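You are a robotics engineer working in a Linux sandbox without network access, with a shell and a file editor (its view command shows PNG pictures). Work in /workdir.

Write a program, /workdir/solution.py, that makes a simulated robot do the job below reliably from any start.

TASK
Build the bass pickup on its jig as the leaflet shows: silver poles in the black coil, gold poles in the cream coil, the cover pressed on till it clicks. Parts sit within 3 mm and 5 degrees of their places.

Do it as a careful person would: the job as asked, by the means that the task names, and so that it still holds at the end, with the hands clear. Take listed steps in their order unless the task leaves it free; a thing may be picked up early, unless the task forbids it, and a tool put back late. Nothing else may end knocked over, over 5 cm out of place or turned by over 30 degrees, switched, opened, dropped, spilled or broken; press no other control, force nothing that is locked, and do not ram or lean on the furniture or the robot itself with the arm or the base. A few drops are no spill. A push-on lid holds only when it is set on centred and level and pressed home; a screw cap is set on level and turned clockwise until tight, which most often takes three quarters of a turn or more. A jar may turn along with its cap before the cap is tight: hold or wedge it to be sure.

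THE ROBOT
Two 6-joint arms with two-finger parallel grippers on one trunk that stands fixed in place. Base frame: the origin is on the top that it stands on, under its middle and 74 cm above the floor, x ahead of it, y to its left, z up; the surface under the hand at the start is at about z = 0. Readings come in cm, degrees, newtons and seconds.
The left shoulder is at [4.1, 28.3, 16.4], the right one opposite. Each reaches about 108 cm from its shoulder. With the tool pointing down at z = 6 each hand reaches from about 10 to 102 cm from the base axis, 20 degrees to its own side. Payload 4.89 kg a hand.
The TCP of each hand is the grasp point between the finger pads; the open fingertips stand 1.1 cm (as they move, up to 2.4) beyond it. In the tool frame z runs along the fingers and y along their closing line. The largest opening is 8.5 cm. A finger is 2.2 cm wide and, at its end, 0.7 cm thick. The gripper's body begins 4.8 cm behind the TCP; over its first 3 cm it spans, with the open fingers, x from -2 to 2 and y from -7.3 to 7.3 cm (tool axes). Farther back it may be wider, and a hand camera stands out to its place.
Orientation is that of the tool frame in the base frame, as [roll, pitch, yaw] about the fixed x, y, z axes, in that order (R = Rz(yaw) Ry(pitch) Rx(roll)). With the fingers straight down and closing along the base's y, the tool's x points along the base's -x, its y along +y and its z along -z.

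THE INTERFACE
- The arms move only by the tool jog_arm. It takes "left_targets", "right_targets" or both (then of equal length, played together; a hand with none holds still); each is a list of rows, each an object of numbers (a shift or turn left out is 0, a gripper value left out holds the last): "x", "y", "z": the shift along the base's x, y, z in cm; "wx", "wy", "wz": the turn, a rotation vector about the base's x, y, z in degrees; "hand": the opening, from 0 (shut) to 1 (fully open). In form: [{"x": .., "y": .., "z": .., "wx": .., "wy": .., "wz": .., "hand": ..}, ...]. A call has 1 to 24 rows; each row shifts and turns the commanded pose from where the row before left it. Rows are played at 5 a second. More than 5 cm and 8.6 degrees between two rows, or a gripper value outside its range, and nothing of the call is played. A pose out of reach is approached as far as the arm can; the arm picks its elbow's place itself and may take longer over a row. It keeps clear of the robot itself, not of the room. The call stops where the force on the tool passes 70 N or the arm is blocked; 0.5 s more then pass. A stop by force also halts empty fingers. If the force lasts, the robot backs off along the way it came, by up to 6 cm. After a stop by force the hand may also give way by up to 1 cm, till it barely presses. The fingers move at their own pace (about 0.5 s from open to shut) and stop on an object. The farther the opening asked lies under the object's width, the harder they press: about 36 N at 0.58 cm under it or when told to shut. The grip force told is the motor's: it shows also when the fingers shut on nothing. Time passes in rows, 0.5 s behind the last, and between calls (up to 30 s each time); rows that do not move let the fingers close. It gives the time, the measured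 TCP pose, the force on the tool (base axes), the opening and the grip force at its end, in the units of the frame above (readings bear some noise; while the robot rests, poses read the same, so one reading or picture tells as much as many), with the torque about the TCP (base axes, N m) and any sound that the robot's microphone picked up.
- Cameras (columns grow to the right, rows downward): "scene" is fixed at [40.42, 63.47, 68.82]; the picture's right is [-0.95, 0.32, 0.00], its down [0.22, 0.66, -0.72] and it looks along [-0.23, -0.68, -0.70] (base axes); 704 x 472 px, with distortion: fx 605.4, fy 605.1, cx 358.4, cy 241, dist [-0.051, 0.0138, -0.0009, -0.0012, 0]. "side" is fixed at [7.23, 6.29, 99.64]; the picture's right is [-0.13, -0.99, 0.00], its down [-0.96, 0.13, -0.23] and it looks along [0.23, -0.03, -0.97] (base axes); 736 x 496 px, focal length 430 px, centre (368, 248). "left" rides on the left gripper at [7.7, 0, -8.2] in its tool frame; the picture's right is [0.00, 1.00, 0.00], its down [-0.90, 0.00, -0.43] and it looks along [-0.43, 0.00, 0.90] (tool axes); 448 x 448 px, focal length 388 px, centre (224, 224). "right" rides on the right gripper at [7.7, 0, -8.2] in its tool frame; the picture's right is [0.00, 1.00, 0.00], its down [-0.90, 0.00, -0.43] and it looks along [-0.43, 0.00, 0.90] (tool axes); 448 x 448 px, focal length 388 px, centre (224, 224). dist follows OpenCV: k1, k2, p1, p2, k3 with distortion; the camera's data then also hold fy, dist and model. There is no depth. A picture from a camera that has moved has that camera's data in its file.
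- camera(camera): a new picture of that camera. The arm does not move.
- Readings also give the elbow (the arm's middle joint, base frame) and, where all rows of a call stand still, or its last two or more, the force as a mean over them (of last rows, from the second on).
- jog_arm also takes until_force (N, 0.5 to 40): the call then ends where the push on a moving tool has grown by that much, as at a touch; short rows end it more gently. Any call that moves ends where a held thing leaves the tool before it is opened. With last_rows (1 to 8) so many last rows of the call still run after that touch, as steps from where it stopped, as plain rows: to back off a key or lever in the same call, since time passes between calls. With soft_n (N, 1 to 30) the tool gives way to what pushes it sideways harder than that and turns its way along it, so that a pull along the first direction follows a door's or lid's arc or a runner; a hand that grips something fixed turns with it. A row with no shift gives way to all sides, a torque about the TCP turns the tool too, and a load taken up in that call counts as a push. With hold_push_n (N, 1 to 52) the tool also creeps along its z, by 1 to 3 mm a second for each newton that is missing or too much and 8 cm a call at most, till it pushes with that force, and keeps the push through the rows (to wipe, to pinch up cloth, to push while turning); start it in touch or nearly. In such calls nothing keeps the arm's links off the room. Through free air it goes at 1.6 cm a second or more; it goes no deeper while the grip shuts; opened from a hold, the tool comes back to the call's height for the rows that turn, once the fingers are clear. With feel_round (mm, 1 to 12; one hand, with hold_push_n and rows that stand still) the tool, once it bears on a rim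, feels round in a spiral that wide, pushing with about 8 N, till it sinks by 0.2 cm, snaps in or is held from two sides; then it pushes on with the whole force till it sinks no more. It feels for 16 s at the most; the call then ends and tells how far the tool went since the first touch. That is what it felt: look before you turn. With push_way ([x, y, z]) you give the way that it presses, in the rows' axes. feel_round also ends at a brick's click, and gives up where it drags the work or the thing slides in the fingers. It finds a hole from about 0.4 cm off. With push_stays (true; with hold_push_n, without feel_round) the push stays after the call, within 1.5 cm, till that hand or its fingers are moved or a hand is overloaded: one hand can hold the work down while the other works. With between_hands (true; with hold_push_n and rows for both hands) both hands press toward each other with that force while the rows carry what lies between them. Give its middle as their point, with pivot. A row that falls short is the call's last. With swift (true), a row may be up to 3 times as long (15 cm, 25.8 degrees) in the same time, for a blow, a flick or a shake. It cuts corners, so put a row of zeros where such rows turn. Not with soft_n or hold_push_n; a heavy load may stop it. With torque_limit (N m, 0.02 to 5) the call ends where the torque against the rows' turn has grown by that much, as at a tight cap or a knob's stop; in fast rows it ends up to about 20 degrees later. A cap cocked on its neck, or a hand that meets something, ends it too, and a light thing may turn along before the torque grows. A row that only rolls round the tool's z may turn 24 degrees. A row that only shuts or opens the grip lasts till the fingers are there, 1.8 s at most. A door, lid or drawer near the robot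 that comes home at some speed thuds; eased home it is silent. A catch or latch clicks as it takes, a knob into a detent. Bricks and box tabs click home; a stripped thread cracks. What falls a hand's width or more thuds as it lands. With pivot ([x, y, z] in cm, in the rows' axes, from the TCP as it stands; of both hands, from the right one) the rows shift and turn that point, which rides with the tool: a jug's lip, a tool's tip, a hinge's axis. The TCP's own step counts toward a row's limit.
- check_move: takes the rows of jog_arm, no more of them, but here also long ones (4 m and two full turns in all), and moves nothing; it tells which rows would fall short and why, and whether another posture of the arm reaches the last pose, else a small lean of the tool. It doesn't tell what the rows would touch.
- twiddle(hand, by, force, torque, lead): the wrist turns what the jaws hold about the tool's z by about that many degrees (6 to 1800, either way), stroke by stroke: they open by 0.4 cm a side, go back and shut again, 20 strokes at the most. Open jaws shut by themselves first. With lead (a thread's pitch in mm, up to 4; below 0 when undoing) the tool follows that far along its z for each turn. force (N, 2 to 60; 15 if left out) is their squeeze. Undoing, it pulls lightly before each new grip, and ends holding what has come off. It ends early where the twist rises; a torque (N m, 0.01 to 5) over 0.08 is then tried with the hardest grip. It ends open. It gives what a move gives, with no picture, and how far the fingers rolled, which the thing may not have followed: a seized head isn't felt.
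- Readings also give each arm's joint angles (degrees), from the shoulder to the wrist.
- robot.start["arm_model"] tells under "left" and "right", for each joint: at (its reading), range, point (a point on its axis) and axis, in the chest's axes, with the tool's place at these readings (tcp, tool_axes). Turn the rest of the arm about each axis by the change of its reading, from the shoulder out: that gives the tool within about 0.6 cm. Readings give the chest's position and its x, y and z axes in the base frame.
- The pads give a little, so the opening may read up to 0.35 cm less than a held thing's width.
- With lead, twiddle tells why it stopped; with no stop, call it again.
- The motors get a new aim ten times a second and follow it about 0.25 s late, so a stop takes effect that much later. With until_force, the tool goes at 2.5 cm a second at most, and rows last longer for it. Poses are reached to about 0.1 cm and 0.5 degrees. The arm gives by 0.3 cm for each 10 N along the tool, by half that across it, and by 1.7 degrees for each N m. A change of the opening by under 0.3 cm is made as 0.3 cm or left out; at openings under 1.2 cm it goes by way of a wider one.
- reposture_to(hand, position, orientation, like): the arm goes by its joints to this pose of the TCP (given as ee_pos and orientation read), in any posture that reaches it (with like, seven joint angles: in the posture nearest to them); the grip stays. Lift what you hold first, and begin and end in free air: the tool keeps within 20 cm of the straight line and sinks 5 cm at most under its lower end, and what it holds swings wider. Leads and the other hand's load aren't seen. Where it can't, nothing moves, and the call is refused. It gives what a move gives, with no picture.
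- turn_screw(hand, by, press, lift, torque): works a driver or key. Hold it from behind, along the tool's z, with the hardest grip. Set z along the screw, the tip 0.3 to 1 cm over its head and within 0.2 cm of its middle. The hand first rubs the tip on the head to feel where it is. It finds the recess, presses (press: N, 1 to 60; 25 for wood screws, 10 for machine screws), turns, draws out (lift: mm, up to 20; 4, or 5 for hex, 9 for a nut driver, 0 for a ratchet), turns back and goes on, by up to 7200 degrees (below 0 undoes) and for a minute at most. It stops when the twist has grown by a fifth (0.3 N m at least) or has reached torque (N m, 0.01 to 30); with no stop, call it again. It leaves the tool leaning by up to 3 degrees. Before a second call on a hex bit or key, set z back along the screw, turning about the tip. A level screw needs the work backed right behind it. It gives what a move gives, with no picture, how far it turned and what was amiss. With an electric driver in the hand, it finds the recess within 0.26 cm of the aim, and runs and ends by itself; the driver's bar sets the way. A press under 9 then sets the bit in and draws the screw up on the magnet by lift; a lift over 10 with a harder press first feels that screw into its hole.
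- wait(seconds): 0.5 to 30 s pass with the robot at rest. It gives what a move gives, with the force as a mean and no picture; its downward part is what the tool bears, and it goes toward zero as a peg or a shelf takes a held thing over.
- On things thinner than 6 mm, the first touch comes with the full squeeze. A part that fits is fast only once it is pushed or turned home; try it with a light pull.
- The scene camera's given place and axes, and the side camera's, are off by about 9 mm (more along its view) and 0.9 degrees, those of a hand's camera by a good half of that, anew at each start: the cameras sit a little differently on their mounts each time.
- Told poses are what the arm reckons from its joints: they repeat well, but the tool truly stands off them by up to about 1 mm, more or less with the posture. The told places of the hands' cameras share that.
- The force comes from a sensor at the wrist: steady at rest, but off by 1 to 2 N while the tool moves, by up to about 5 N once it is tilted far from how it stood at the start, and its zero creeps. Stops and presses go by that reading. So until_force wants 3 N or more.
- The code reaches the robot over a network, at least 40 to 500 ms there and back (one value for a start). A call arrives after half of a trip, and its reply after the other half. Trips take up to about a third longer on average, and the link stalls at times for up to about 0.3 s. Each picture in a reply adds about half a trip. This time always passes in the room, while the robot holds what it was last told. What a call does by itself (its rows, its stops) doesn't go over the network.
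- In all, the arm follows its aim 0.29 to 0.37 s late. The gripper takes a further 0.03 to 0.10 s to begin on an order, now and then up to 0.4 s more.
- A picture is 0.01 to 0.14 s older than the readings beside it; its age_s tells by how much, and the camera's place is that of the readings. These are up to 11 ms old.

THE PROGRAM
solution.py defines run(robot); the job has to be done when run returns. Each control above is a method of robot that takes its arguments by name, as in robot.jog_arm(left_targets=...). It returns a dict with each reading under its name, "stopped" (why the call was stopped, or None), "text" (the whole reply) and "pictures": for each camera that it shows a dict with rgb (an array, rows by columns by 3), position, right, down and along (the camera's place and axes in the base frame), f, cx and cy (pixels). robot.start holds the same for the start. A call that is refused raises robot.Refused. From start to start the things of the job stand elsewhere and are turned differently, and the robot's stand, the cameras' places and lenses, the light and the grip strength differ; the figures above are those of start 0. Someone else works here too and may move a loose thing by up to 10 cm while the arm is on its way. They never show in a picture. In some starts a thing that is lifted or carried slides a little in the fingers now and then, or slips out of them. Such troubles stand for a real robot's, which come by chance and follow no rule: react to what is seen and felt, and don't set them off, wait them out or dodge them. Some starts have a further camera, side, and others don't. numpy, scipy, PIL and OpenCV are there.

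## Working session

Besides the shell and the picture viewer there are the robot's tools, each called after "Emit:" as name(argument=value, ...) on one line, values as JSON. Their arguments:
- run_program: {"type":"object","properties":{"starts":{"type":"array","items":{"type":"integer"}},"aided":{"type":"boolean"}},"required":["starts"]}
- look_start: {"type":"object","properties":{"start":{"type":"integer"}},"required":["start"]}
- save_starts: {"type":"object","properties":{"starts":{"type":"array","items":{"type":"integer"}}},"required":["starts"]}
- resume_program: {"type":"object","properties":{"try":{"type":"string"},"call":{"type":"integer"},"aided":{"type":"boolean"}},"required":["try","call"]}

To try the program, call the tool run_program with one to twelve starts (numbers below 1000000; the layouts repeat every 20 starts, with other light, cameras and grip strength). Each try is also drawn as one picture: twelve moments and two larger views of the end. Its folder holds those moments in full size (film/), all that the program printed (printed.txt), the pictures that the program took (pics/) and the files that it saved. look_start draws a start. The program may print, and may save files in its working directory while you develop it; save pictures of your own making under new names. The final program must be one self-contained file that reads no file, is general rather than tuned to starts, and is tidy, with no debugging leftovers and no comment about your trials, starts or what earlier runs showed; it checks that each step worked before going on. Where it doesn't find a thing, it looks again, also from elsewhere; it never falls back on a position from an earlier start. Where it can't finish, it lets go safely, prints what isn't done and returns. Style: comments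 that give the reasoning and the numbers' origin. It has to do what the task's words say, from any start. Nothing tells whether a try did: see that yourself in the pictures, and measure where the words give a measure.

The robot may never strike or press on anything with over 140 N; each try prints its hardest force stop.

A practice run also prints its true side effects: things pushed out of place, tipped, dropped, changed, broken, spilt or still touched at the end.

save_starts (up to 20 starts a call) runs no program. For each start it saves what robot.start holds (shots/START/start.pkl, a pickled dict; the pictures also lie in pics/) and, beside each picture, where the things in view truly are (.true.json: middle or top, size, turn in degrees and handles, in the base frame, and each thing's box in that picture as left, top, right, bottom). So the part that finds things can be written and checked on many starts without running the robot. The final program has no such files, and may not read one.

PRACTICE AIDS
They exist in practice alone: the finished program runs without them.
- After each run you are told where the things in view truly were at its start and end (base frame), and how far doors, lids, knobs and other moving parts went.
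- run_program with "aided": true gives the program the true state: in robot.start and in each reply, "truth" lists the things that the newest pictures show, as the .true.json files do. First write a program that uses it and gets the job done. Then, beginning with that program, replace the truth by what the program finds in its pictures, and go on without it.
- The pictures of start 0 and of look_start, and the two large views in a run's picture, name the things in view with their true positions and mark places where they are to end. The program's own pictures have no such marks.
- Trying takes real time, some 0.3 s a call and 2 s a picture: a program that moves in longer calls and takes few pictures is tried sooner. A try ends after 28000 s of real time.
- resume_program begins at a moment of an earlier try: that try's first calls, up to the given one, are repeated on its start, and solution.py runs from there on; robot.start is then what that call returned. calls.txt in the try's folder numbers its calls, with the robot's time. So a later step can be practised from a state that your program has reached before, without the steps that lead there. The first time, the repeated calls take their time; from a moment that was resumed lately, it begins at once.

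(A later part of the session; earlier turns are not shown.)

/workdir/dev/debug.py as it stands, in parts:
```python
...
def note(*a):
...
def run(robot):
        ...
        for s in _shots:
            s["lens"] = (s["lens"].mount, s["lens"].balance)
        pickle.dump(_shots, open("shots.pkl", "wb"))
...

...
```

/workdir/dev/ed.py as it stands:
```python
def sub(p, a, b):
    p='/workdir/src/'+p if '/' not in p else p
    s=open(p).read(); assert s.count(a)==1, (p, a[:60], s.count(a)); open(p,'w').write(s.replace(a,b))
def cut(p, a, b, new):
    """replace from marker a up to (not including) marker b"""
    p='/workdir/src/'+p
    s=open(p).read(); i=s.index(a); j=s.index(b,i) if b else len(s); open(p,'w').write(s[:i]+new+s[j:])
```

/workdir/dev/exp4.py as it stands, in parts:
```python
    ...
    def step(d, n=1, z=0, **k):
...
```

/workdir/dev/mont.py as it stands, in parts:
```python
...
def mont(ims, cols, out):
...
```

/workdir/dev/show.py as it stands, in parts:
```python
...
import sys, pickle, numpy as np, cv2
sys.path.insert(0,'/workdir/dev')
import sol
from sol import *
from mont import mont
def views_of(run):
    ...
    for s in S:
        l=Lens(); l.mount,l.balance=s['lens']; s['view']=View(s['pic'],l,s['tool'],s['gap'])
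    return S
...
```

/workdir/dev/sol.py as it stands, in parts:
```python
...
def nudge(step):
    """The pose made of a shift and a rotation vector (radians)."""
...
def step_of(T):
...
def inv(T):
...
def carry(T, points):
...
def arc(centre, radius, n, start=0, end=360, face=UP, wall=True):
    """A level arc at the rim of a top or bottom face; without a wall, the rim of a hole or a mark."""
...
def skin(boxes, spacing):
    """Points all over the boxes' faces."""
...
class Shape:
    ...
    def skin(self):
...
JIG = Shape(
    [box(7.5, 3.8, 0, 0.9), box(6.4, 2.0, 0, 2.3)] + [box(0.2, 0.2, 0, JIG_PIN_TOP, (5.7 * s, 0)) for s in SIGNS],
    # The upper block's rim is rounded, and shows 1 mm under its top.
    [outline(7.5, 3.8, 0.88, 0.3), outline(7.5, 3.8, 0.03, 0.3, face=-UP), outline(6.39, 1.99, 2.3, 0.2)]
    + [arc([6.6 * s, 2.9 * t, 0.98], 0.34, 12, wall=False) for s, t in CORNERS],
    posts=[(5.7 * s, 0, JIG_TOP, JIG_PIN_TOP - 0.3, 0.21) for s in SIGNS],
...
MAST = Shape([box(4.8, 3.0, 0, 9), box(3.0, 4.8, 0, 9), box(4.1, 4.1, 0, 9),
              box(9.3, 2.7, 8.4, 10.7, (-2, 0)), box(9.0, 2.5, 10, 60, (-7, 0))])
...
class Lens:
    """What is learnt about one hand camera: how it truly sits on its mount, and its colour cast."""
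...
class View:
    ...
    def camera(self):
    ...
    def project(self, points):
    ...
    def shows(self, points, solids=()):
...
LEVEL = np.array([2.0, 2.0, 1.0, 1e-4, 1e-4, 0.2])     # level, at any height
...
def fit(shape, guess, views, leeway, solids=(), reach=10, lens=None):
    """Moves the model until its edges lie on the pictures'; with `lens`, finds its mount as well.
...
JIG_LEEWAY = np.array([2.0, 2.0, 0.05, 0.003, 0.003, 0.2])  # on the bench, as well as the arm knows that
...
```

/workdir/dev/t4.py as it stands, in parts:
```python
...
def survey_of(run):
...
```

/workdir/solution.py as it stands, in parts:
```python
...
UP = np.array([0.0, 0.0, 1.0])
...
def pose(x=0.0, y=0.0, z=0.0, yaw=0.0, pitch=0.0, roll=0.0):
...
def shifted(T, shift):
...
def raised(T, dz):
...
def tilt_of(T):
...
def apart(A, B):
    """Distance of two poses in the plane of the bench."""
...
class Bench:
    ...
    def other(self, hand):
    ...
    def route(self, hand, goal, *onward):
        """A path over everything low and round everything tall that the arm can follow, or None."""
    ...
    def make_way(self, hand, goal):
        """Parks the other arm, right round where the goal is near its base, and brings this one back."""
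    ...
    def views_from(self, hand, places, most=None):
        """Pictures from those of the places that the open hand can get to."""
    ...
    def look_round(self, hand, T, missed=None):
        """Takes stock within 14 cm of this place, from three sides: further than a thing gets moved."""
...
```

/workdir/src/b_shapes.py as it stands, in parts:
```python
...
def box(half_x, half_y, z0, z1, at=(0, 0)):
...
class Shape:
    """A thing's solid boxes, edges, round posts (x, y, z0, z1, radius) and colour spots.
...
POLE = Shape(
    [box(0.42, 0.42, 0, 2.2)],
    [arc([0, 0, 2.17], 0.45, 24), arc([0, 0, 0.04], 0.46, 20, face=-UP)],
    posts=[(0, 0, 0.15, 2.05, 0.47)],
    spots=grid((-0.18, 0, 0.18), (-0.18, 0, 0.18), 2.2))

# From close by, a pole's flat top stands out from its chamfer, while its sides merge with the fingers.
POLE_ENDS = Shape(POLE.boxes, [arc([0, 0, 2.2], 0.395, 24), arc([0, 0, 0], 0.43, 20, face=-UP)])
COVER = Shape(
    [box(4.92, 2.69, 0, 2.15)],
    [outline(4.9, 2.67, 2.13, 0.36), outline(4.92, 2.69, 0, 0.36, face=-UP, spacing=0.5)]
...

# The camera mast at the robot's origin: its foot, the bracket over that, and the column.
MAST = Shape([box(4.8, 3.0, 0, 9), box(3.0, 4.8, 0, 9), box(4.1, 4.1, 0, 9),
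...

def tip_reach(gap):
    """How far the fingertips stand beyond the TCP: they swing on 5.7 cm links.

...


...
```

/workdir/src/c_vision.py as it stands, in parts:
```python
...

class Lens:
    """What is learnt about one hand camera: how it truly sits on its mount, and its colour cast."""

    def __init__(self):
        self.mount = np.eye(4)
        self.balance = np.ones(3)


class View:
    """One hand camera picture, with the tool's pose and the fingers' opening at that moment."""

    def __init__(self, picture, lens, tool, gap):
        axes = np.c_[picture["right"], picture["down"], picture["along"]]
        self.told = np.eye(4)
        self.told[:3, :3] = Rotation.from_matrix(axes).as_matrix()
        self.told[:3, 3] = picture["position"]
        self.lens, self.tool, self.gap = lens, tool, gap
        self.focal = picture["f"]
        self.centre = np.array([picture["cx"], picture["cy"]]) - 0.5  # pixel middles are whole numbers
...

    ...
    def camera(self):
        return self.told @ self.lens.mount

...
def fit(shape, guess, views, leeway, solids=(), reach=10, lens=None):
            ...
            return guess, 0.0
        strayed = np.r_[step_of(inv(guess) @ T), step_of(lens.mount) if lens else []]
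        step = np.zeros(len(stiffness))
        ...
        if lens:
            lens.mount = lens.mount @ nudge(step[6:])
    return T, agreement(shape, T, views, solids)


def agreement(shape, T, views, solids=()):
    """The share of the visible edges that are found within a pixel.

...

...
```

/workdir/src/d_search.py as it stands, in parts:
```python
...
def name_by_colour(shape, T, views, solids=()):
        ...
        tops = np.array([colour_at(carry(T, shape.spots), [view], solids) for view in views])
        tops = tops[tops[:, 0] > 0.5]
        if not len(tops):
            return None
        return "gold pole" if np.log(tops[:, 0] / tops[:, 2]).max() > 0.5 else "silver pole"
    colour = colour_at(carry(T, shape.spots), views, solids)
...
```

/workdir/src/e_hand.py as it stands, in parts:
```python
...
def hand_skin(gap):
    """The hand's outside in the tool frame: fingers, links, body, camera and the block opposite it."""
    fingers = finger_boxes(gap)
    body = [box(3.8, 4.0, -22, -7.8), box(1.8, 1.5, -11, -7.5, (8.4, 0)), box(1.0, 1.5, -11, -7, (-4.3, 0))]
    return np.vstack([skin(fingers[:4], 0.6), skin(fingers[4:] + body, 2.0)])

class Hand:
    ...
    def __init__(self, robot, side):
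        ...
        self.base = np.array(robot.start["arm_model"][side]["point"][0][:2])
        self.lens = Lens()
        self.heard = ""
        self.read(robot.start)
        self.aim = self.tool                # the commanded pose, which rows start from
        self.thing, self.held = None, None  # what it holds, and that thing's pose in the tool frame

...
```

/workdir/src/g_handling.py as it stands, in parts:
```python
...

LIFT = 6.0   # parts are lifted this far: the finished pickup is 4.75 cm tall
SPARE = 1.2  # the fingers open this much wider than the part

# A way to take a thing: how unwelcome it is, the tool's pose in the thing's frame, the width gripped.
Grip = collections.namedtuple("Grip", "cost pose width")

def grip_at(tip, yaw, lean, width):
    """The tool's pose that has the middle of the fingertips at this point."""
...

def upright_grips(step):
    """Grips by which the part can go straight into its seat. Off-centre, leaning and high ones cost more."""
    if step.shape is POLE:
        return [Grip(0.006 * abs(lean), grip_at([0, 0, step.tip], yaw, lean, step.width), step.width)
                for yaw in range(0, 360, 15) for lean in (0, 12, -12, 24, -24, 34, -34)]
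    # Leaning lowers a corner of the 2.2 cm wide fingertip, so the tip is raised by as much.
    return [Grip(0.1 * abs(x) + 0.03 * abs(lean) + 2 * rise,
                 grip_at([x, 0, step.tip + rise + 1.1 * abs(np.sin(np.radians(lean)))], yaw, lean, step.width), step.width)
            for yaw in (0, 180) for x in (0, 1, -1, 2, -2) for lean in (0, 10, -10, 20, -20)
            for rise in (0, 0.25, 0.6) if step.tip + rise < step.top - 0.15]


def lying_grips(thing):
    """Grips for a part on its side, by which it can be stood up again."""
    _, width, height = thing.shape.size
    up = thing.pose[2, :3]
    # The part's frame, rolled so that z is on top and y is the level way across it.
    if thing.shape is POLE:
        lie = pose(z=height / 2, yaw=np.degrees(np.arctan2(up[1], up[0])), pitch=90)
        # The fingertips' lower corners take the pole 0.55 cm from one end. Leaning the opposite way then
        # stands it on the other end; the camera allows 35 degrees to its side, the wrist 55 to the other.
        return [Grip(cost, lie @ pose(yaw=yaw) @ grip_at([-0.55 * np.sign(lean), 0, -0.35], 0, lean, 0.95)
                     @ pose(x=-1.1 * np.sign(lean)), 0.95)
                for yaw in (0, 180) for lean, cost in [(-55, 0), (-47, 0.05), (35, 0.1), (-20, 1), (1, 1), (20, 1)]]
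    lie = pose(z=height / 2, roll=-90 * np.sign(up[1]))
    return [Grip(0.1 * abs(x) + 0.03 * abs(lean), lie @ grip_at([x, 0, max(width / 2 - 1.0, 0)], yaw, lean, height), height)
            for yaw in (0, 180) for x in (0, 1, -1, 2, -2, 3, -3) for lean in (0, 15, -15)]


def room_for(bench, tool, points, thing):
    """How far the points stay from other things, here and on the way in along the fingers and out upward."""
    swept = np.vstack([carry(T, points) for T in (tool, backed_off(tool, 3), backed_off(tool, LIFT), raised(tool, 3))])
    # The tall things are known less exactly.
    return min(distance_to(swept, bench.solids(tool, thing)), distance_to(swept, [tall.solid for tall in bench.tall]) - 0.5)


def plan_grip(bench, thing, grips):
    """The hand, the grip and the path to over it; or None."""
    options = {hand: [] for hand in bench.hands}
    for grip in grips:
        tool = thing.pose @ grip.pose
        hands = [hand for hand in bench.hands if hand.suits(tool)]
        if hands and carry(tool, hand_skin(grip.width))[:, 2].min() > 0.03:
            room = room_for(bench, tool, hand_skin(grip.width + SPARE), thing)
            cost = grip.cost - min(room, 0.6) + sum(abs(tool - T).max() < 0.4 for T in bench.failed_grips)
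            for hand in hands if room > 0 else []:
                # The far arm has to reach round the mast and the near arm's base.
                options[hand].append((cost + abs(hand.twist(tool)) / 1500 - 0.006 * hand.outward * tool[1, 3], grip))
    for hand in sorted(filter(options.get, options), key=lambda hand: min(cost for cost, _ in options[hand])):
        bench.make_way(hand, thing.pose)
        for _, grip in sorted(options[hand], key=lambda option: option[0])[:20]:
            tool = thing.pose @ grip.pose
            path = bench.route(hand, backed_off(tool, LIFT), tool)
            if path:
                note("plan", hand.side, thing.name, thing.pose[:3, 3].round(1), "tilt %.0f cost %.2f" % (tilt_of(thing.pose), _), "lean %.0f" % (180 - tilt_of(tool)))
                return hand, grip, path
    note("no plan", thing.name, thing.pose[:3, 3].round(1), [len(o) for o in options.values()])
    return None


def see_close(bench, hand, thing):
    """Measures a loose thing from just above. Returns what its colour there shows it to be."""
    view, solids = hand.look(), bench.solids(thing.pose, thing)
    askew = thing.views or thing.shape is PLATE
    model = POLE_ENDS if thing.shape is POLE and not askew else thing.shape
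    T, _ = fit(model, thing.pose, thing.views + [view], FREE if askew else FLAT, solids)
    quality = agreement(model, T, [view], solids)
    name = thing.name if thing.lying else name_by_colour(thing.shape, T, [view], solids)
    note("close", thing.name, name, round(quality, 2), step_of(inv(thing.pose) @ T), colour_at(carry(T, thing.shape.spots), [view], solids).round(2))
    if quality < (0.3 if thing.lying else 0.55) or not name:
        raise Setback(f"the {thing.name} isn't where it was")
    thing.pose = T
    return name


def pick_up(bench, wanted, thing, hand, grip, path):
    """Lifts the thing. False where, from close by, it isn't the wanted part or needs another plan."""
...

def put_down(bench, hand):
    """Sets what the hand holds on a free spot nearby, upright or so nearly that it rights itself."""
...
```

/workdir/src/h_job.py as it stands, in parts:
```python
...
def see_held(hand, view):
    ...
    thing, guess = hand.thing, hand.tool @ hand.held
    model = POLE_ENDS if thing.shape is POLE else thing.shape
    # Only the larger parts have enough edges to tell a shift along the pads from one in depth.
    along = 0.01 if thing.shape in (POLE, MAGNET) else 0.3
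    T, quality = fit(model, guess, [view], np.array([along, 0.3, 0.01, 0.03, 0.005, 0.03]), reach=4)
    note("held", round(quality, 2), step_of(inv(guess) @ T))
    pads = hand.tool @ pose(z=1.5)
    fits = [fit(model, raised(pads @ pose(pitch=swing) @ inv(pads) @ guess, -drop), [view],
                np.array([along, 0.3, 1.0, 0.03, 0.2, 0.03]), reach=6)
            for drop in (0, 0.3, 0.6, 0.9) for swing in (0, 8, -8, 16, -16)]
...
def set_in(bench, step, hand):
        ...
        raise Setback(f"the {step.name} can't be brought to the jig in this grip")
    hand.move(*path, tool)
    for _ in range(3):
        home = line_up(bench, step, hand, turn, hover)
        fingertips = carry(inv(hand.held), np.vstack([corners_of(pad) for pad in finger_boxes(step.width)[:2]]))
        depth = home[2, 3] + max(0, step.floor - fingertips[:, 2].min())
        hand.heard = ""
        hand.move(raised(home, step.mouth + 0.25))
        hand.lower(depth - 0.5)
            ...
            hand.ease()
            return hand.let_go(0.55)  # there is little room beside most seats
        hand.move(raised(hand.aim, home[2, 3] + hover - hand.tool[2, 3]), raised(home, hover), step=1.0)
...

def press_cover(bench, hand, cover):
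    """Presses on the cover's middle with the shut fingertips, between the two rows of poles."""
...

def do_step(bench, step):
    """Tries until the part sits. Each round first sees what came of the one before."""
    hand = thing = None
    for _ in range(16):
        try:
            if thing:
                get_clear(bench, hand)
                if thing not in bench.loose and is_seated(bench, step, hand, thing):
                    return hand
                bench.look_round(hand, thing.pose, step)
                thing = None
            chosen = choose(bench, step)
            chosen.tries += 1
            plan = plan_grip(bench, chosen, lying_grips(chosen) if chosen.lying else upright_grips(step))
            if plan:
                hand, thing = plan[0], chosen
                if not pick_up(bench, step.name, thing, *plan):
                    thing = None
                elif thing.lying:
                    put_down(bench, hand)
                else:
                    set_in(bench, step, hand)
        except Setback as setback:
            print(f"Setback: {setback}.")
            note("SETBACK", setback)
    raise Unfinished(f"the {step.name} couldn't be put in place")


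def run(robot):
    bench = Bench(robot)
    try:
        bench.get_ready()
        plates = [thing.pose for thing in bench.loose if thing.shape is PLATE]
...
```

```bash
cd /workdir; cat > dev/t9.py <<'EOF'
from t4 import *
np.set_printoptions(precision=3)
def one(run):
  out=[]
  S,_,truth,jig0=survey_of(run)
  S=views_of(run)[:80]
  for side in 'left','right':
    V=[s['view'] for s in S if s['side']==side]; V0=[s['view'] for s in S[:20] if s['side']==side]
    R=[inv(v.tool)@v.told for v in V]; M=R[0]@nudge(np.mean([step_of(inv(R[0])@r) for r in R[:10]],0))
    told=[v.told for v in V]; line='%s %s'%(run,side[0])
    for variant in 0,1:
        lens=Lens(); lens.mount=V[0].lens.mount.copy()
        for v,t in zip(V,told): v.lens=lens; v.told=v.tool@M if variant else t
        jig=jig0
        for _ in range(2): jig,q=fit(JIG,jig,V0,JIG_LEEWAY,reach=6,lens=lens)
        d=[]
        for v in V:
            if v.shows(carry(jig,JIG.edges[:,:3])).mean()>.55:
                T,qq=fit(JIG,jig,[v],LEVEL,reach=6)
                if qq>.6: d.append((T-jig)[:3,3])
        line+=' | %d sd %s'%(len(d),np.std(d,0))
    out.append(line)
  return '\n'.join(out)
with mp.Pool(2) as P:
    for r in P.imap(one,['012_start%d'%k for k in (9,10,14,16,17,18)]): print(r)
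EOF
python3 dev/t9.py
```

```text
012_start9 l | 18 sd [0.009 0.018 0.017] | 18 sd [0.013 0.021 0.025]
012_start9 r | 21 sd [0.015 0.019 0.03 ] | 21 sd [0.015 0.019 0.029]
012_start10 l | 25 sd [0.02  0.02  0.037] | 26 sd [0.02  0.018 0.029]
012_start10 r | 17 sd [0.017 0.023 0.045] | 17 sd [0.019 0.015 0.044]
012_start14 l | 25 sd [0.014 0.033 0.051] | 24 sd [0.021 0.032 0.046]
012_start14 r | 20 sd [0.043 0.013 0.018] | 20 sd [0.045 0.019 0.018]
012_start16 l | 29 sd [0.024 0.016 0.037] | 29 sd [0.025 0.016 0.042]
012_start16 r | 8 sd [0.02  0.018 0.052] | 8 sd [0.022 0.017 0.065]
012_start17 l | 24 sd [0.014 0.017 0.029] | 25 sd [0.015 0.026 0.034]
012_start17 r | 16 sd [0.016 0.015 0.034] | 16 sd [0.017 0.02  0.033]
012_start18 l | 18 sd [0.01  0.02  0.045] | 18 sd [0.017 0.021 0.045]
012_start18 r | 17 sd [0.021 0.025 0.047] | 17 sd [0.021 0.024 0.04 ]
```

```bash
cd /workdir; cat > dev/t9.py <<'EOF'
from t4 import *
ims=[]
cand=[]
for run in 18,12,17:
    S=views_of('012_start%d'%run)
    for i,s in enumerate(S[:130]):
        v=s['view']
        P=np.array([[0,0,z] for z in (0,4,8,11)])
        if v.shows(P).sum()>=3: cand.append((run,i,s,v.camera[:3,3]))
print(len(cand))
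pick=[]
for c in cand:
    if all(np.linalg.norm(c[3]-p[3])>9 for p in pick): pick.append(c)
for run,i,s,c in pick[:4]:
    v=s['view']; im=np.ascontiguousarray(s['pic']['rgb'][:,:,::-1]); im=(255*(im/255.)**0.55).astype(np.uint8); im=cv2.resize(im,None,fx=1.7,fy=1.7)
    for r,z,col in (4.8,0,(255,255,0)),(4.8,4,(255,0,255)),(3.6,8.4,(0,255,255)):
        for p in v.project(arc([0,0,z],r,48)[:,:3])*1.7: cv2.circle(im,tuple(p.round().astype(int).tolist()),1,col,-1)
    for p in v.project(skin(MAST.boxes[3:4],1.0))*1.7: cv2.circle(im,tuple(p.round().astype(int).tolist()),1,(0,255,0),-1)
    print(run,i,c); ims.append(im)
mont(ims,2,'/workdir/view/a.png')
EOF
python3 dev/t9.py
```

```text
2
18 80 [ -2.22 -19.12  28.93]
18 91 [ 8.5  -3.72 28.92]
```

View /workdir/view/a.png

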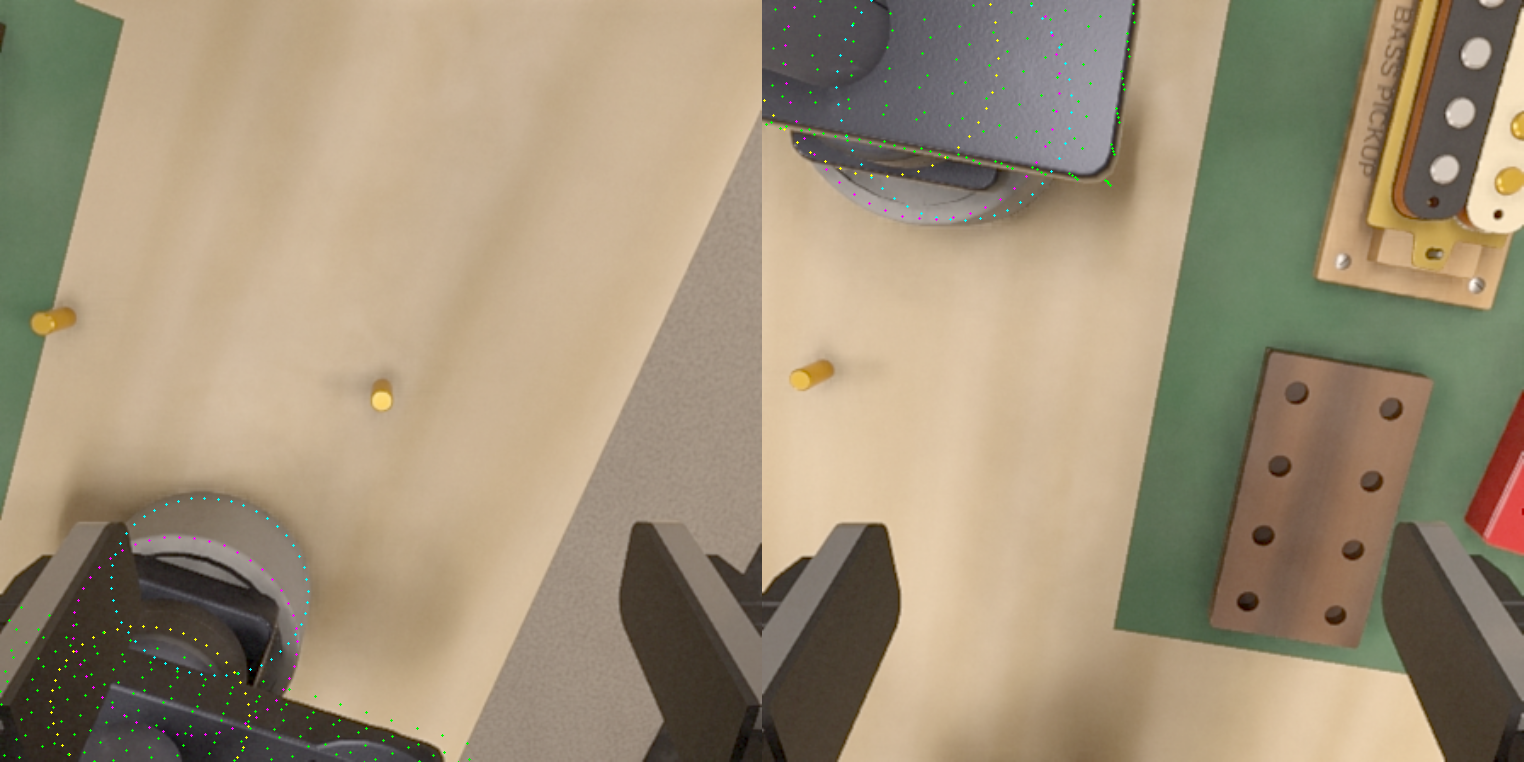

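```bash
cd /workdir; cat > dev/seat.py <<'EOF'
import sys,glob,re,numpy as np,collections
np.set_printoptions(precision=2,suppress=True,linewidth=200)
D=collections.defaultdict(list); Z=collections.defaultdict(list); C=collections.defaultdict(list); Q=collections.defaultdict(list)
for f in sorted(p for a in sys.argv[1:] for p in glob.glob(f'runs/{a}/notes.txt')):
    for l in open(f):
        if '=====' in l: name=l.split('=====')[1].strip()
        m=re.match(r'#\d+ seated\? .* ([\d.]+) \[([^\]]*)\] \[',l)
        if m: D[name.replace('silver ','').replace('gold ','')].append([float(m[1]),*map(float,m[2].split())])
        m=re.match(r'#\d+ (set|felt) (-?[\d.]+)',l)
        if m: Z[name.replace('silver ','').replace('gold ',''),m[1]].append(float(m[2]))
        m=re.match(r'#\d+ close (\w+ )?(\w+) (.*?) ?([\d.]+) \[.*\] \[(.*)\]',l)
        if m:
            Q[m[2]].append(float(m[4]))
            if m[2]=='pole' and float(m[4])>.55: c=np.array(m[5].split(),float); C[m[3]].append([np.log(c[0]/c[2]),c[0]])
        m=re.match(r'#\d+ held ([\d.]+)',l)
        if m: Q['held '+name.split()[-1]].append(float(m[1]))
for k,v in D.items(): v=np.array(v); print('seated',k,len(v),'lowest q',np.sort(v[:,0])[:3],'largest off',np.sort(v[:,1:3].max(1))[-3:],np.sort(v[:,3])[-3:])
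for k,v in Z.items(): v=np.sort(v); print(k,len(v),'min %.2f med %.2f'%(v[0],np.median(v)),v[-7:])
for k,v in C.items(): v=np.sort(v,0); print(k,len(v),'hue',v[:3,0],v[-3:,0],'red',v[:4,1])
for k,v in Q.items(): print(k,len(v),np.sort(v)[:8])
EOF
python3 dev/seat.py '012_start9' '012_start3' '012_start1[0-24-79]'; grep -h press runs/012_start1[045]/notes.txt
```

```text
seated plate 9 lowest q [0.84 0.91 0.91] largest off [0.06 0.07 0.08] [0.05 0.07 0.07]
seated magnet 9 lowest q [0.91 0.93 0.94] largest off [0.07 0.11 0.14] [0.12 0.16 0.34]
seated black coil 8 lowest q [0.91 0.92 0.95] largest off [0.08 0.08 0.08] [0.1  0.1  0.13]
seated cream coil 9 lowest q [0.52 0.82 0.98] largest off [0.1  0.11 0.37] [0.1  0.1  0.25]
seated pole 64 lowest q [0.58 0.62 0.67] largest off [0.01 0.01 0.01] [0.08 0.11 0.12]
seated cover 7 lowest q [0.79 0.82 0.83] largest off [0.09 0.11 0.16] [0.12 0.17 0.21]
('plate', 'set') 9 min -0.03 med 0.00 [-0.02 -0.01  0.    0.01  0.03  0.05  0.06]
('magnet', 'set') 9 min -0.02 med 0.05 [0.01 0.04 0.05 0.07 0.08 0.13 0.19]
('black coil', 'set') 8 min -0.01 med 0.04 [-0.01  0.01  0.01  0.07  0.08  0.11  0.52]
('cream coil', 'set') 8 min -0.05 med -0.01 [-0.04 -0.04 -0.03 -0.    0.    0.01  0.02]
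('pole', 'set') 64 min -0.07 med 0.00 [0.06 0.06 0.06 0.06 0.07 1.29 1.33]
('cover', 'set') 7 min 0.08 med 0.18 [0.08 0.14 0.15 0.18 0.22 1.7  1.85]
('cover', 'felt') 2 min 0.17 med 0.23 [0.17 0.3 ]
('magnet', 'felt') 2 min -0.06 med 0.01 [-0.06  0.08]
('pole', 'felt') 2 min 0.01 med 0.02 [0.01 0.03]
('black coil', 'felt') 1 min 0.03 med 0.03 [0.03]
silver pole 64 hue [-0.31 -0.28 -0.18] [0.16 0.17 0.18] red [0.6  0.63 0.63 0.64]
gold pole 66 hue [1.07 1.46 1.52] [2.54 2.61 2.71] red [0.68 0.75 0.75 0.76]
plate 19 [0.14 0.94 0.95 0.96 0.96 0.97 0.97 0.97]
held plate 10 [0.59 0.8  0.81 0.84 0.9  0.9  0.94 0.94]
magnet 20 [0.79 0.81 0.84 0.87 0.87 0.89 0.92 0.93]
held magnet 9 [0.66 0.7  0.73 0.73 0.81 0.83 0.84 0.88]
coil 36 [0.71 0.84 0.87 0.87 0.87 0.88 0.9  0.91]
held coil 16 [0.74 0.76 0.8  0.8  0.83 0.83 0.83 0.84]
pole 133 [0.42 0.5  0.53 0.57 0.62 0.62 0.66 0.66]
held pole 64 [0.57 0.76 0.81 0.81 0.88 0.89 0.89 0.9 ]
cover 14 [0.76 0.76 0.79 0.85 0.86 0.86 0.88 0.91]
held cover 7 [0.68 0.75 0.76 0.76 0.78 0.79 0.83]
#78 press [-2.  -0.9 13.5] 5.79 
#78 press [-2.5 -1.3 16. ] 5.78 
#78 press [-0.3 -2.1 20.9] 5.77 
#78 press [-4.5 -3.8 23.8] 5.66 snap
#77 press [-2.5 -0.7 13.6] 5.76 
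#77 press [-0.6 -0.2 15.2] 5.75 
#77 press [-0.9  0.  17.1] 5.67 snap
#77 press [-0.9 -2.7 13.4] 5.78 
#77 press [-1.7 -0.9 15.3] 5.78 
#77 press [-2.3 -1.5 20.4] 5.76 
#77 press [-3.4 -8.  26.7] 5.68 snap
```

```bash
cd /workdir; python3 - <<'EOF'
import sys; sys.path.insert(0,'/workdir/dev')
from ed import *
# camera rides rigidly on the tool
cut('c_vision.py','class Lens:','        self.focal =','''class Lens:
    """One hand camera: its told place on the tool, how far it truly sits off that, and its colour cast."""

    def __init__(self, picture, tool):
        told = np.eye(4)
        told[:3, :3] = Rotation.from_matrix(np.c_[picture["right"], picture["down"], picture["along"]]).as_matrix()
        told[:3, 3] = picture["position"]
        self.told, self.error = inv(tool) @ told, np.eye(4)
        self.balance = np.ones(3)


class View:
    """One hand camera picture, with the tool's pose and the fingers' opening at that moment."""

    def __init__(self, picture, lens, tool, gap):
        self.lens, self.tool, self.gap = lens, tool, gap
''')
sub('c_vision.py','''        return self.told @ self.lens.mount''','''        # Reckoned from the tool, so that picture and fingers share the arm's error of about 1 mm.
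        return self.tool @ self.lens.told @ self.lens.error''')
sub('c_vision.py','step_of(lens.mount)','step_of(lens.error)')
sub('c_vision.py','lens.mount = lens.mount @','lens.error = lens.error @')
sub('c_vision.py','''def agreement(''','''def fit_close(shape, guess, views, leeway, solids=(), reach=10):
    """Like fit, for pictures from close by, where the light decides which of a pole's rims shows."""
    models = (POLE_FACE, POLE_OUTLINE) if shape is POLE else (shape,)
    return max((fit(model, guess, views, leeway, solids, reach) for model in models), key=lambda result: result[1])


def agreement(''')
sub('e_hand.py','''        self.lens = Lens()
        self.heard = ""
        self.read(robot.start)
''','''        self.heard = ""
        self.read(robot.start)
        self.lens = Lens(robot.camera(camera=side)["pictures"][side], self.tool)
''')
cut('b_shapes.py','# From close by, a pole','COVER = ','''# From close by, the two rims of a pole's chamfer show apart.
POLE_FACE = Shape(POLE.boxes, [arc([0, 0, 2.2], 0.395, 24), arc([0, 0, 0], 0.43, 20, face=-UP)])
POLE_OUTLINE = Shape(POLE.boxes, [arc([0, 0, 2.12], 0.47, 24), arc([0, 0, 0], 0.43, 20, face=-UP)])

''')
cut('b_shapes.py','# The camera mast','def tip_reach','''# The camera mast at the robot's origin: its round foot, a block, the bracket over that, and the column.
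MAST = Shape([box(x, y, 0, 4.2) for x, y in [(5.0, 2.2), (4.5, 3.5), (3.5, 4.5), (2.2, 5.0)]]
             + [box(3.5, 3.5, 0, 8.4), box(9.3, 2.7, 8.4, 10.7, (-2, 0)), box(9.0, 2.5, 10, 60, (-7, 0))])


''')
sub('e_hand.py','''    body = [box(3.8,''','''    body = [box(1.2, 6.4 + gap / 9, -8.5, -5.5), box(3.8,''')
sub('e_hand.py','''box(1.8, 1.5, -11, -7.5, (8.4, 0)), box(1.0''','''
            box(1.8, 1.5, -11, -7.5, (8.4, 0)), box(1.0''')
sub('e_hand.py','''box(3.8, 4.0, -22, -7.8), \n''','''box(3.8, 4.0, -22, -7.8),\n''')
sub('e_hand.py','''fingers, links, body, camera and the block opposite it''','''fingers, knuckles, body, camera and the block opposite it''')
sub('d_search.py','''        tops = tops[tops[:, 0] > 0.5]
''','''        tops = tops[tops[:, 0] > (0.5 if len(views) > 1 else 0.15)]  # from close by it may mirror the dark hand
''')
sub('d_search.py','.max() > 0.5 else "silver pole"','.max() > 0.55 else "silver pole"')

g='g_handling.py'
cut(g,'# A way to take a thing','def grip_at','''# A way to take a thing: how unwelcome it is, the tool's pose in the thing's frame, the width that is
# gripped, and whether the part can go straight to its seat like this or has to be put down first.
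Grip = collections.namedtuple("Grip", "cost pose width direct")


''')
cut(g,'def upright_grips','def room_for','''def upright_grips(step):
    """Off-centre, leaning and high grips cost more; the worst only serve to get a part out of a tight spot."""
    if step.shape is POLE:
        return [Grip(0.006 * abs(lean), grip_at([0, 0, step.tip], yaw, lean, step.width), step.width, True)
                for yaw in range(0, 360, 15) for lean in (0, 12, -12, 24, -24, 34, -34)]
    grips = []
    for yaw, x, lean, rise in itertools.product((0, 180), range(-3, 4), (0, 10, -10, 20, -20, 32, -32, -45), (0, 0.6)):
        if step.tip + rise < step.top - 0.25:
            # Leaning lowers a corner of the 2.2 cm wide fingertip, so the tip is raised by as much.
            tip = [x, 0, step.tip + rise + 1.1 * abs(np.sin(np.radians(lean)))]
            direct = abs(x) <= 2 and abs(lean) <= 20
            cost = 0.1 * abs(x) + 0.03 * abs(lean) + rise + (not direct)
            grips.append(Grip(cost, grip_at(tip, yaw, lean, step.width), step.width, direct))
    return grips


def lying_grips(thing):
    """Grips for a part on its side, by which it can be stood up again."""
    _, width, height = thing.shape.size
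    up = thing.pose[2, :3]
    # `lie` is a frame in the part's middle with z on top and y the level way across it.
    if thing.shape is POLE:
        lie = pose(z=height / 2, yaw=np.degrees(np.arctan2(up[1], up[0])), pitch=90)
        # The fingertips' lower corners take the pole 0.55 cm from one end. Leaning the opposite way then
        # stands it on the other end; the camera allows 35 degrees to its side, the wrist 55 to the other.
        return [Grip(cost, lie @ pose(yaw=yaw) @ grip_at([-0.55 * np.sign(lean), 0, -0.35], 0, lean, 0.95)
                     @ pose(x=-1.1 * np.sign(lean)), 0.95, False)
                for yaw in (0, 180) for lean, cost in [(-55, 0), (-47, 0.05), (35, 0.1), (-20, 1), (1, 1), (20, 1)]]
    lie = pose(z=height / 2, roll=-90 * np.sign(up[1]))
    return [Grip(0.1 * abs(x) + 0.03 * abs(lean), lie @ grip_at([x, 0, max(width / 2 - 1.2, -0.2)], yaw, lean, height),
                 height, False) for yaw in (0, 180) for x in range(-3, 4) for lean in (0, 15, -15)]


''')
cut(g,'def plan_grip','def put_down','''def plan_grip(bench, thing, grips):
    """The hand, the grip, the opening to come with and the path to over the thing; or None."""
    options = {hand: [] for hand in bench.hands}
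    for grip in grips:
        tool = thing.pose @ grip.pose
        hands = [hand for hand in bench.hands if hand.suits(tool)]
        if not hands or carry(tool, hand_skin(grip.width))[:, 2].min() < 0.03:
            continue
        for spare in SPARE, TIGHT:
            room = room_for(bench, tool, hand_skin(grip.width + spare), thing)
            if room > 0:
                cost = grip.cost + (SPARE - spare) / 2 - min(room, 0.6)
                cost += sum(abs(tool - T).max() < 0.4 for T in bench.failed_grips)
                for hand in hands:
                    # The far arm has to reach round the mast and the near arm's base.
                    bias = abs(hand.twist(tool)) / 1500 - 0.006 * hand.outward * tool[1, 3]
                    options[hand].append((cost + bias, grip, grip.width + spare))
                break
    for choices in options.values():
        choices.sort(key=lambda option: option[0])
    for hand in sorted(filter(options.get, options), key=lambda hand: options[hand][0][0]):
        bench.make_way(hand, thing.pose)
        for _, grip, gap in options[hand][:40]:
            tool = thing.pose @ grip.pose
            path = bench.route(hand, backed_off(tool, LIFT), tool)
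            if path:
                note("plan", hand.side, thing.name, thing.pose[:3, 3].round(1), "tilt %.0f cost %.2f" % (tilt_of(thing.pose), _), "lean %.0f" % (180 - tilt_of(tool)), round(gap - grip.width, 1), grip.direct)
                return hand, grip, gap, path
    note("no plan", thing.name, thing.pose[:3, 3].round(1), [len(o) for o in options.values()])
    return None


def see_close(bench, hand, thing):
    """Measures a loose thing from just above, and returns the picture."""
    view, solids = hand.look(), bench.solids(thing.pose, thing)
    if thing.views:
        T, _ = fit(thing.shape, thing.pose, thing.views + [view], FREE, solids)
        quality = fit_close(thing.shape, T, [view], FREE / 20, solids, reach=3)[1]
    else:
        T, quality = fit_close(thing.shape, thing.pose, [view], FLAT, solids)
    note("close", thing.name, name_by_colour(thing.shape, T, [view], solids), round(quality, 2), step_of(inv(thing.pose) @ T), colour_at(carry(T, thing.shape.spots), [view], solids).round(2))
    if quality < 0.55:
        raise Setback(f"the {thing.name} isn't where it was")
    thing.pose = T
    return view


def pick_up(bench, wanted, thing, hand, grip, gap, path):
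    """Lifts the thing. False where, from close by, it isn't the wanted part or needs another plan."""
    planned = thing.pose
    hand.move(*path, gap=gap)
    view = see_close(bench, hand, thing)
    if not thing.lying:
        name = name_by_colour(thing.shape, thing.pose, [view])
        if not name:
            raise Setback(f"what looked like the {wanted} is something else")
        thing.name, thing.seen_close = name, True
    if thing.name != wanted or apart(thing.pose, planned) > 0.8:
        return False
    tool = thing.pose @ grip.pose
    bench.failed_grips.append(tool)  # until it has worked
    hand.move(backed_off(tool, 2.5))
    if hand.probe(2.5 * tool[:3, 2]):
        raise Setback(f"the fingers touched something beside the {thing.name}")
    planned = thing.pose
    see_close(bench, hand, thing)  # it may have been moved while the fingers came down
    if apart(thing.pose, planned) > 0.5:
        raise Setback(f"the {thing.name} has moved")
    hand.set_gap(0)
    note("gap", hand.gap, grip.width)
    if not -0.4 < hand.gap - grip.width < 0.2:  # the pads give by up to 0.35 cm
        raise Setback(f"the fingers missed the {thing.name}")
    # The jaws centre and square the part; they leave its place along and up the pads as it was.
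    held, middle = inv(grip.pose), [0, 0, thing.shape.size[2] / 2]
    shift = carry(inv(hand.tool) @ thing.pose, middle) - carry(held, middle)
    hand.thing, hand.held = thing, shifted(held, shift * [1, 0, 1])
    bench.loose.remove(thing)
    bench.failed_grips.pop()
    hand.move(raised(tool, 1.0), raised(tool, LIFT), step=1.5)
    return True


''')
sub(g,'''SPARE = 1.2  # the fingers open this much wider than the part
''','''SPARE, TIGHT = 1.2, 0.55  # the fingers open this much wider than the part, with room and without
''')
sub(g,'LIFT = 6.0   #','LIFT = 6.0                #')

h='h_job.py'
sub(h,'''    model = POLE_ENDS if thing.shape is POLE else thing.shape
''','')
sub(h,'T, quality = fit(model, guess, [view], np.array([along','T, quality = fit_close(thing.shape, guess, [view], np.array([along')
sub(h,'''fits = [fit(model, raised(pads @ pose(pitch=swing) @ inv(pads) @ guess, -drop), [view],
                np''','''fits = [fit_close(thing.shape, raised(pads @ pose(pitch=swing) @ inv(pads) @ guess, -drop), [view],
                      np''')
sub(h,'along = 0.01 if','along = 0.03 if')
sub(h,'''        hand.heard = ""
''','')
sub(h,'''    hand.move(*path, tool)
''','''    hand.move(*path, tool)
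    hand.heard = ""
''')
sub(h,'return hand.let_go(0.55)  # there is little room beside most seats','return hand.let_go(TIGHT)')
cut(h,'def press_cover','def do_step','''def bear_on(bench, hand, shape, seat):
    """Bears with the shut fingertips on the middle of a part in its seat. Returns how high over home it is."""
    tools = [seat @ grip_at([0, 0, shape.size[2]], yaw, 0, 0) for yaw in (0, 180)]
    tool = min(tools, key=lambda tool: abs(hand.twist(tool)))
    path = bench.route(hand, raised(tool, 1.5), tool)
    if not path:
        raise Setback("the fingertips can't get to the seat")
    hand.move(*path, gap=0)
    hand.lower(tool[2, 3] - 0.8)
    note("bear", round(hand.tool[2, 3] - tool[2, 3], 2), hand.force)
    return hand.tool[2, 3] - tool[2, 3]


def is_seated(bench, step, hand, thing):
    """Whether the part that has left the hand sits in its seat."""
    hand.set_gap(FULL_GAP)
    views = [hand.look()]
    thing.pose = bench.built[step.base].pose @ step.seat
    thing.pose = seat = see_seat(bench, step, views[0], thing)
    solids = [other.solid for other in bench.built]
    if step.shape is POLE:
        leeway = np.array([0.02, 0.02, 1.0, 1e-4, 1e-4, 1e-4])  # the hole leaves it only its height to differ in
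    else:
        leeway = FREE
        views += bench.views_from(hand, [viewpoint(seat[:3, 3], 19, yaw * hand.outward, 0) for yaw in (0, 30, -30)], 1)
    T, quality = fit_close(step.shape, seat, views, leeway, solids)
    corners = corners_of(step.shape.boxes[0])
    off = abs(carry(T, corners) - carry(seat, corners)).max(0)
    there = quality > 0.6 and off[:2].max() < 0.3 and name_by_colour(step.shape, T, views, solids)
    note("seated?", step.name, there, round(quality, 2), off.round(2), step_of(inv(seat) @ T))
    if step.shape is COVER:
        if "snap" not in hand.heard and there and off[2] < 0.6:
            bear_on(bench, hand, COVER, seat)
            press_to_click(hand, 32)  # 40 N in all; a push fit takes up to 30
            hand.move(raised(hand.aim, 5))
        return "snap" in hand.heard
    if step.shape is POLE:
        # A pole's top stands 0.3 cm over its hole. Where it mirrors something dark, touch has to tell.
        if there and off[2] < 0.15 and colour_at(carry(T, POLE.spots), views)[0] > 0.4:
            return True
        height = bear_on(bench, hand, POLE, seat)
        hand.move(raised(hand.aim, 5))
        if height > 0.2:  # caught in its hole, where no search would find it
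            thing.pose = raised(seat, height)
            bench.loose.append(thing)
        return abs(height) < 0.16
    thing.pose, _ = fit(step.shape, seat, views[:1], BUILT, solids, reach=4)
    return there and off[2] < 0.22  # the lowest thing to catch on is a magnet's stop


''')
cut(h,'def do_step','def run','''def do_step(bench, step):
    """Tries until the part sits, and returns the hand that did it. Each round first sees what came of the last."""
    hand = thing = None
    for _ in range(20):
        try:
            if thing:
                get_clear(bench, hand)
                lifted = thing not in bench.loose
                if lifted and apart(thing.pose, bench.built[step.base].pose @ step.seat) < 3:
                    if is_seated(bench, step, hand, thing):
                        bench.built.append(thing)
                        return hand
                if not lifted or thing not in bench.loose:
                    bench.look_round(hand, thing.pose, step)
                thing = None
            chosen = choose(bench, step)
            plan = plan_grip(bench, chosen, lying_grips(chosen) if chosen.lying else upright_grips(step))
            chosen.tries += 1 if plan else 2
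            if plan and pick_up(bench, step.name, thing := chosen, hand := plan[0], *plan[1:]):
                if plan[1].direct:
                    set_in(bench, step, hand)
                else:
                    put_down(bench, hand)
            else:
                thing = None
        except Setback as setback:
            print(f"Setback: {setback}.")
            note("SETBACK", setback)
    raise Unfinished(f"the {step.name} couldn't be put in place")


''')
sub('/workdir/dev/debug.py','s["lens"] = (s["lens"].mount, s["lens"].balance)','s["lens"] = dict(vars(s["lens"]))')
sub('/workdir/dev/show.py',"""l=Lens(); l.mount,l.balance=s['lens']; s['view']""","""l=Lens(s['pic'],s['tool'])
        if isinstance(s['lens'],dict): vars(l).update(s['lens'])
        else: l.error,l.balance=s['lens']
        s['view']""")
for f in 't6','t7','t8':
    p='/workdir/dev/%s.py'%f; s=open(p).read(); open(p,'w').write(s.replace('POLE_ENDS','POLE_FACE'))
EOF
cat >> dev/show.py <<'EOF'
EOF
sed -i 's/^from mont import mont/from mont import mont\nsol.POLE_ENDS=sol.POLE_FACE/' dev/show.py
bash dev/build.sh dev/debug.py; grep -n 'POLE_ENDS\|\.mount' solution.py
```

```text
(no output)
```

```bash
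cd /workdir; ls; wc -l src/*.py
```

```text
__pycache__
dev
pics
runs
shots
solution.py
src
start0
view
   73 src/a_head.py
  204 src/b_shapes.py
  175 src/c_vision.py
  216 src/d_search.py
  222 src/e_hand.py
  170 src/f_bench.py
  177 src/g_handling.py
  250 src/h_job.py
 1487 total
```

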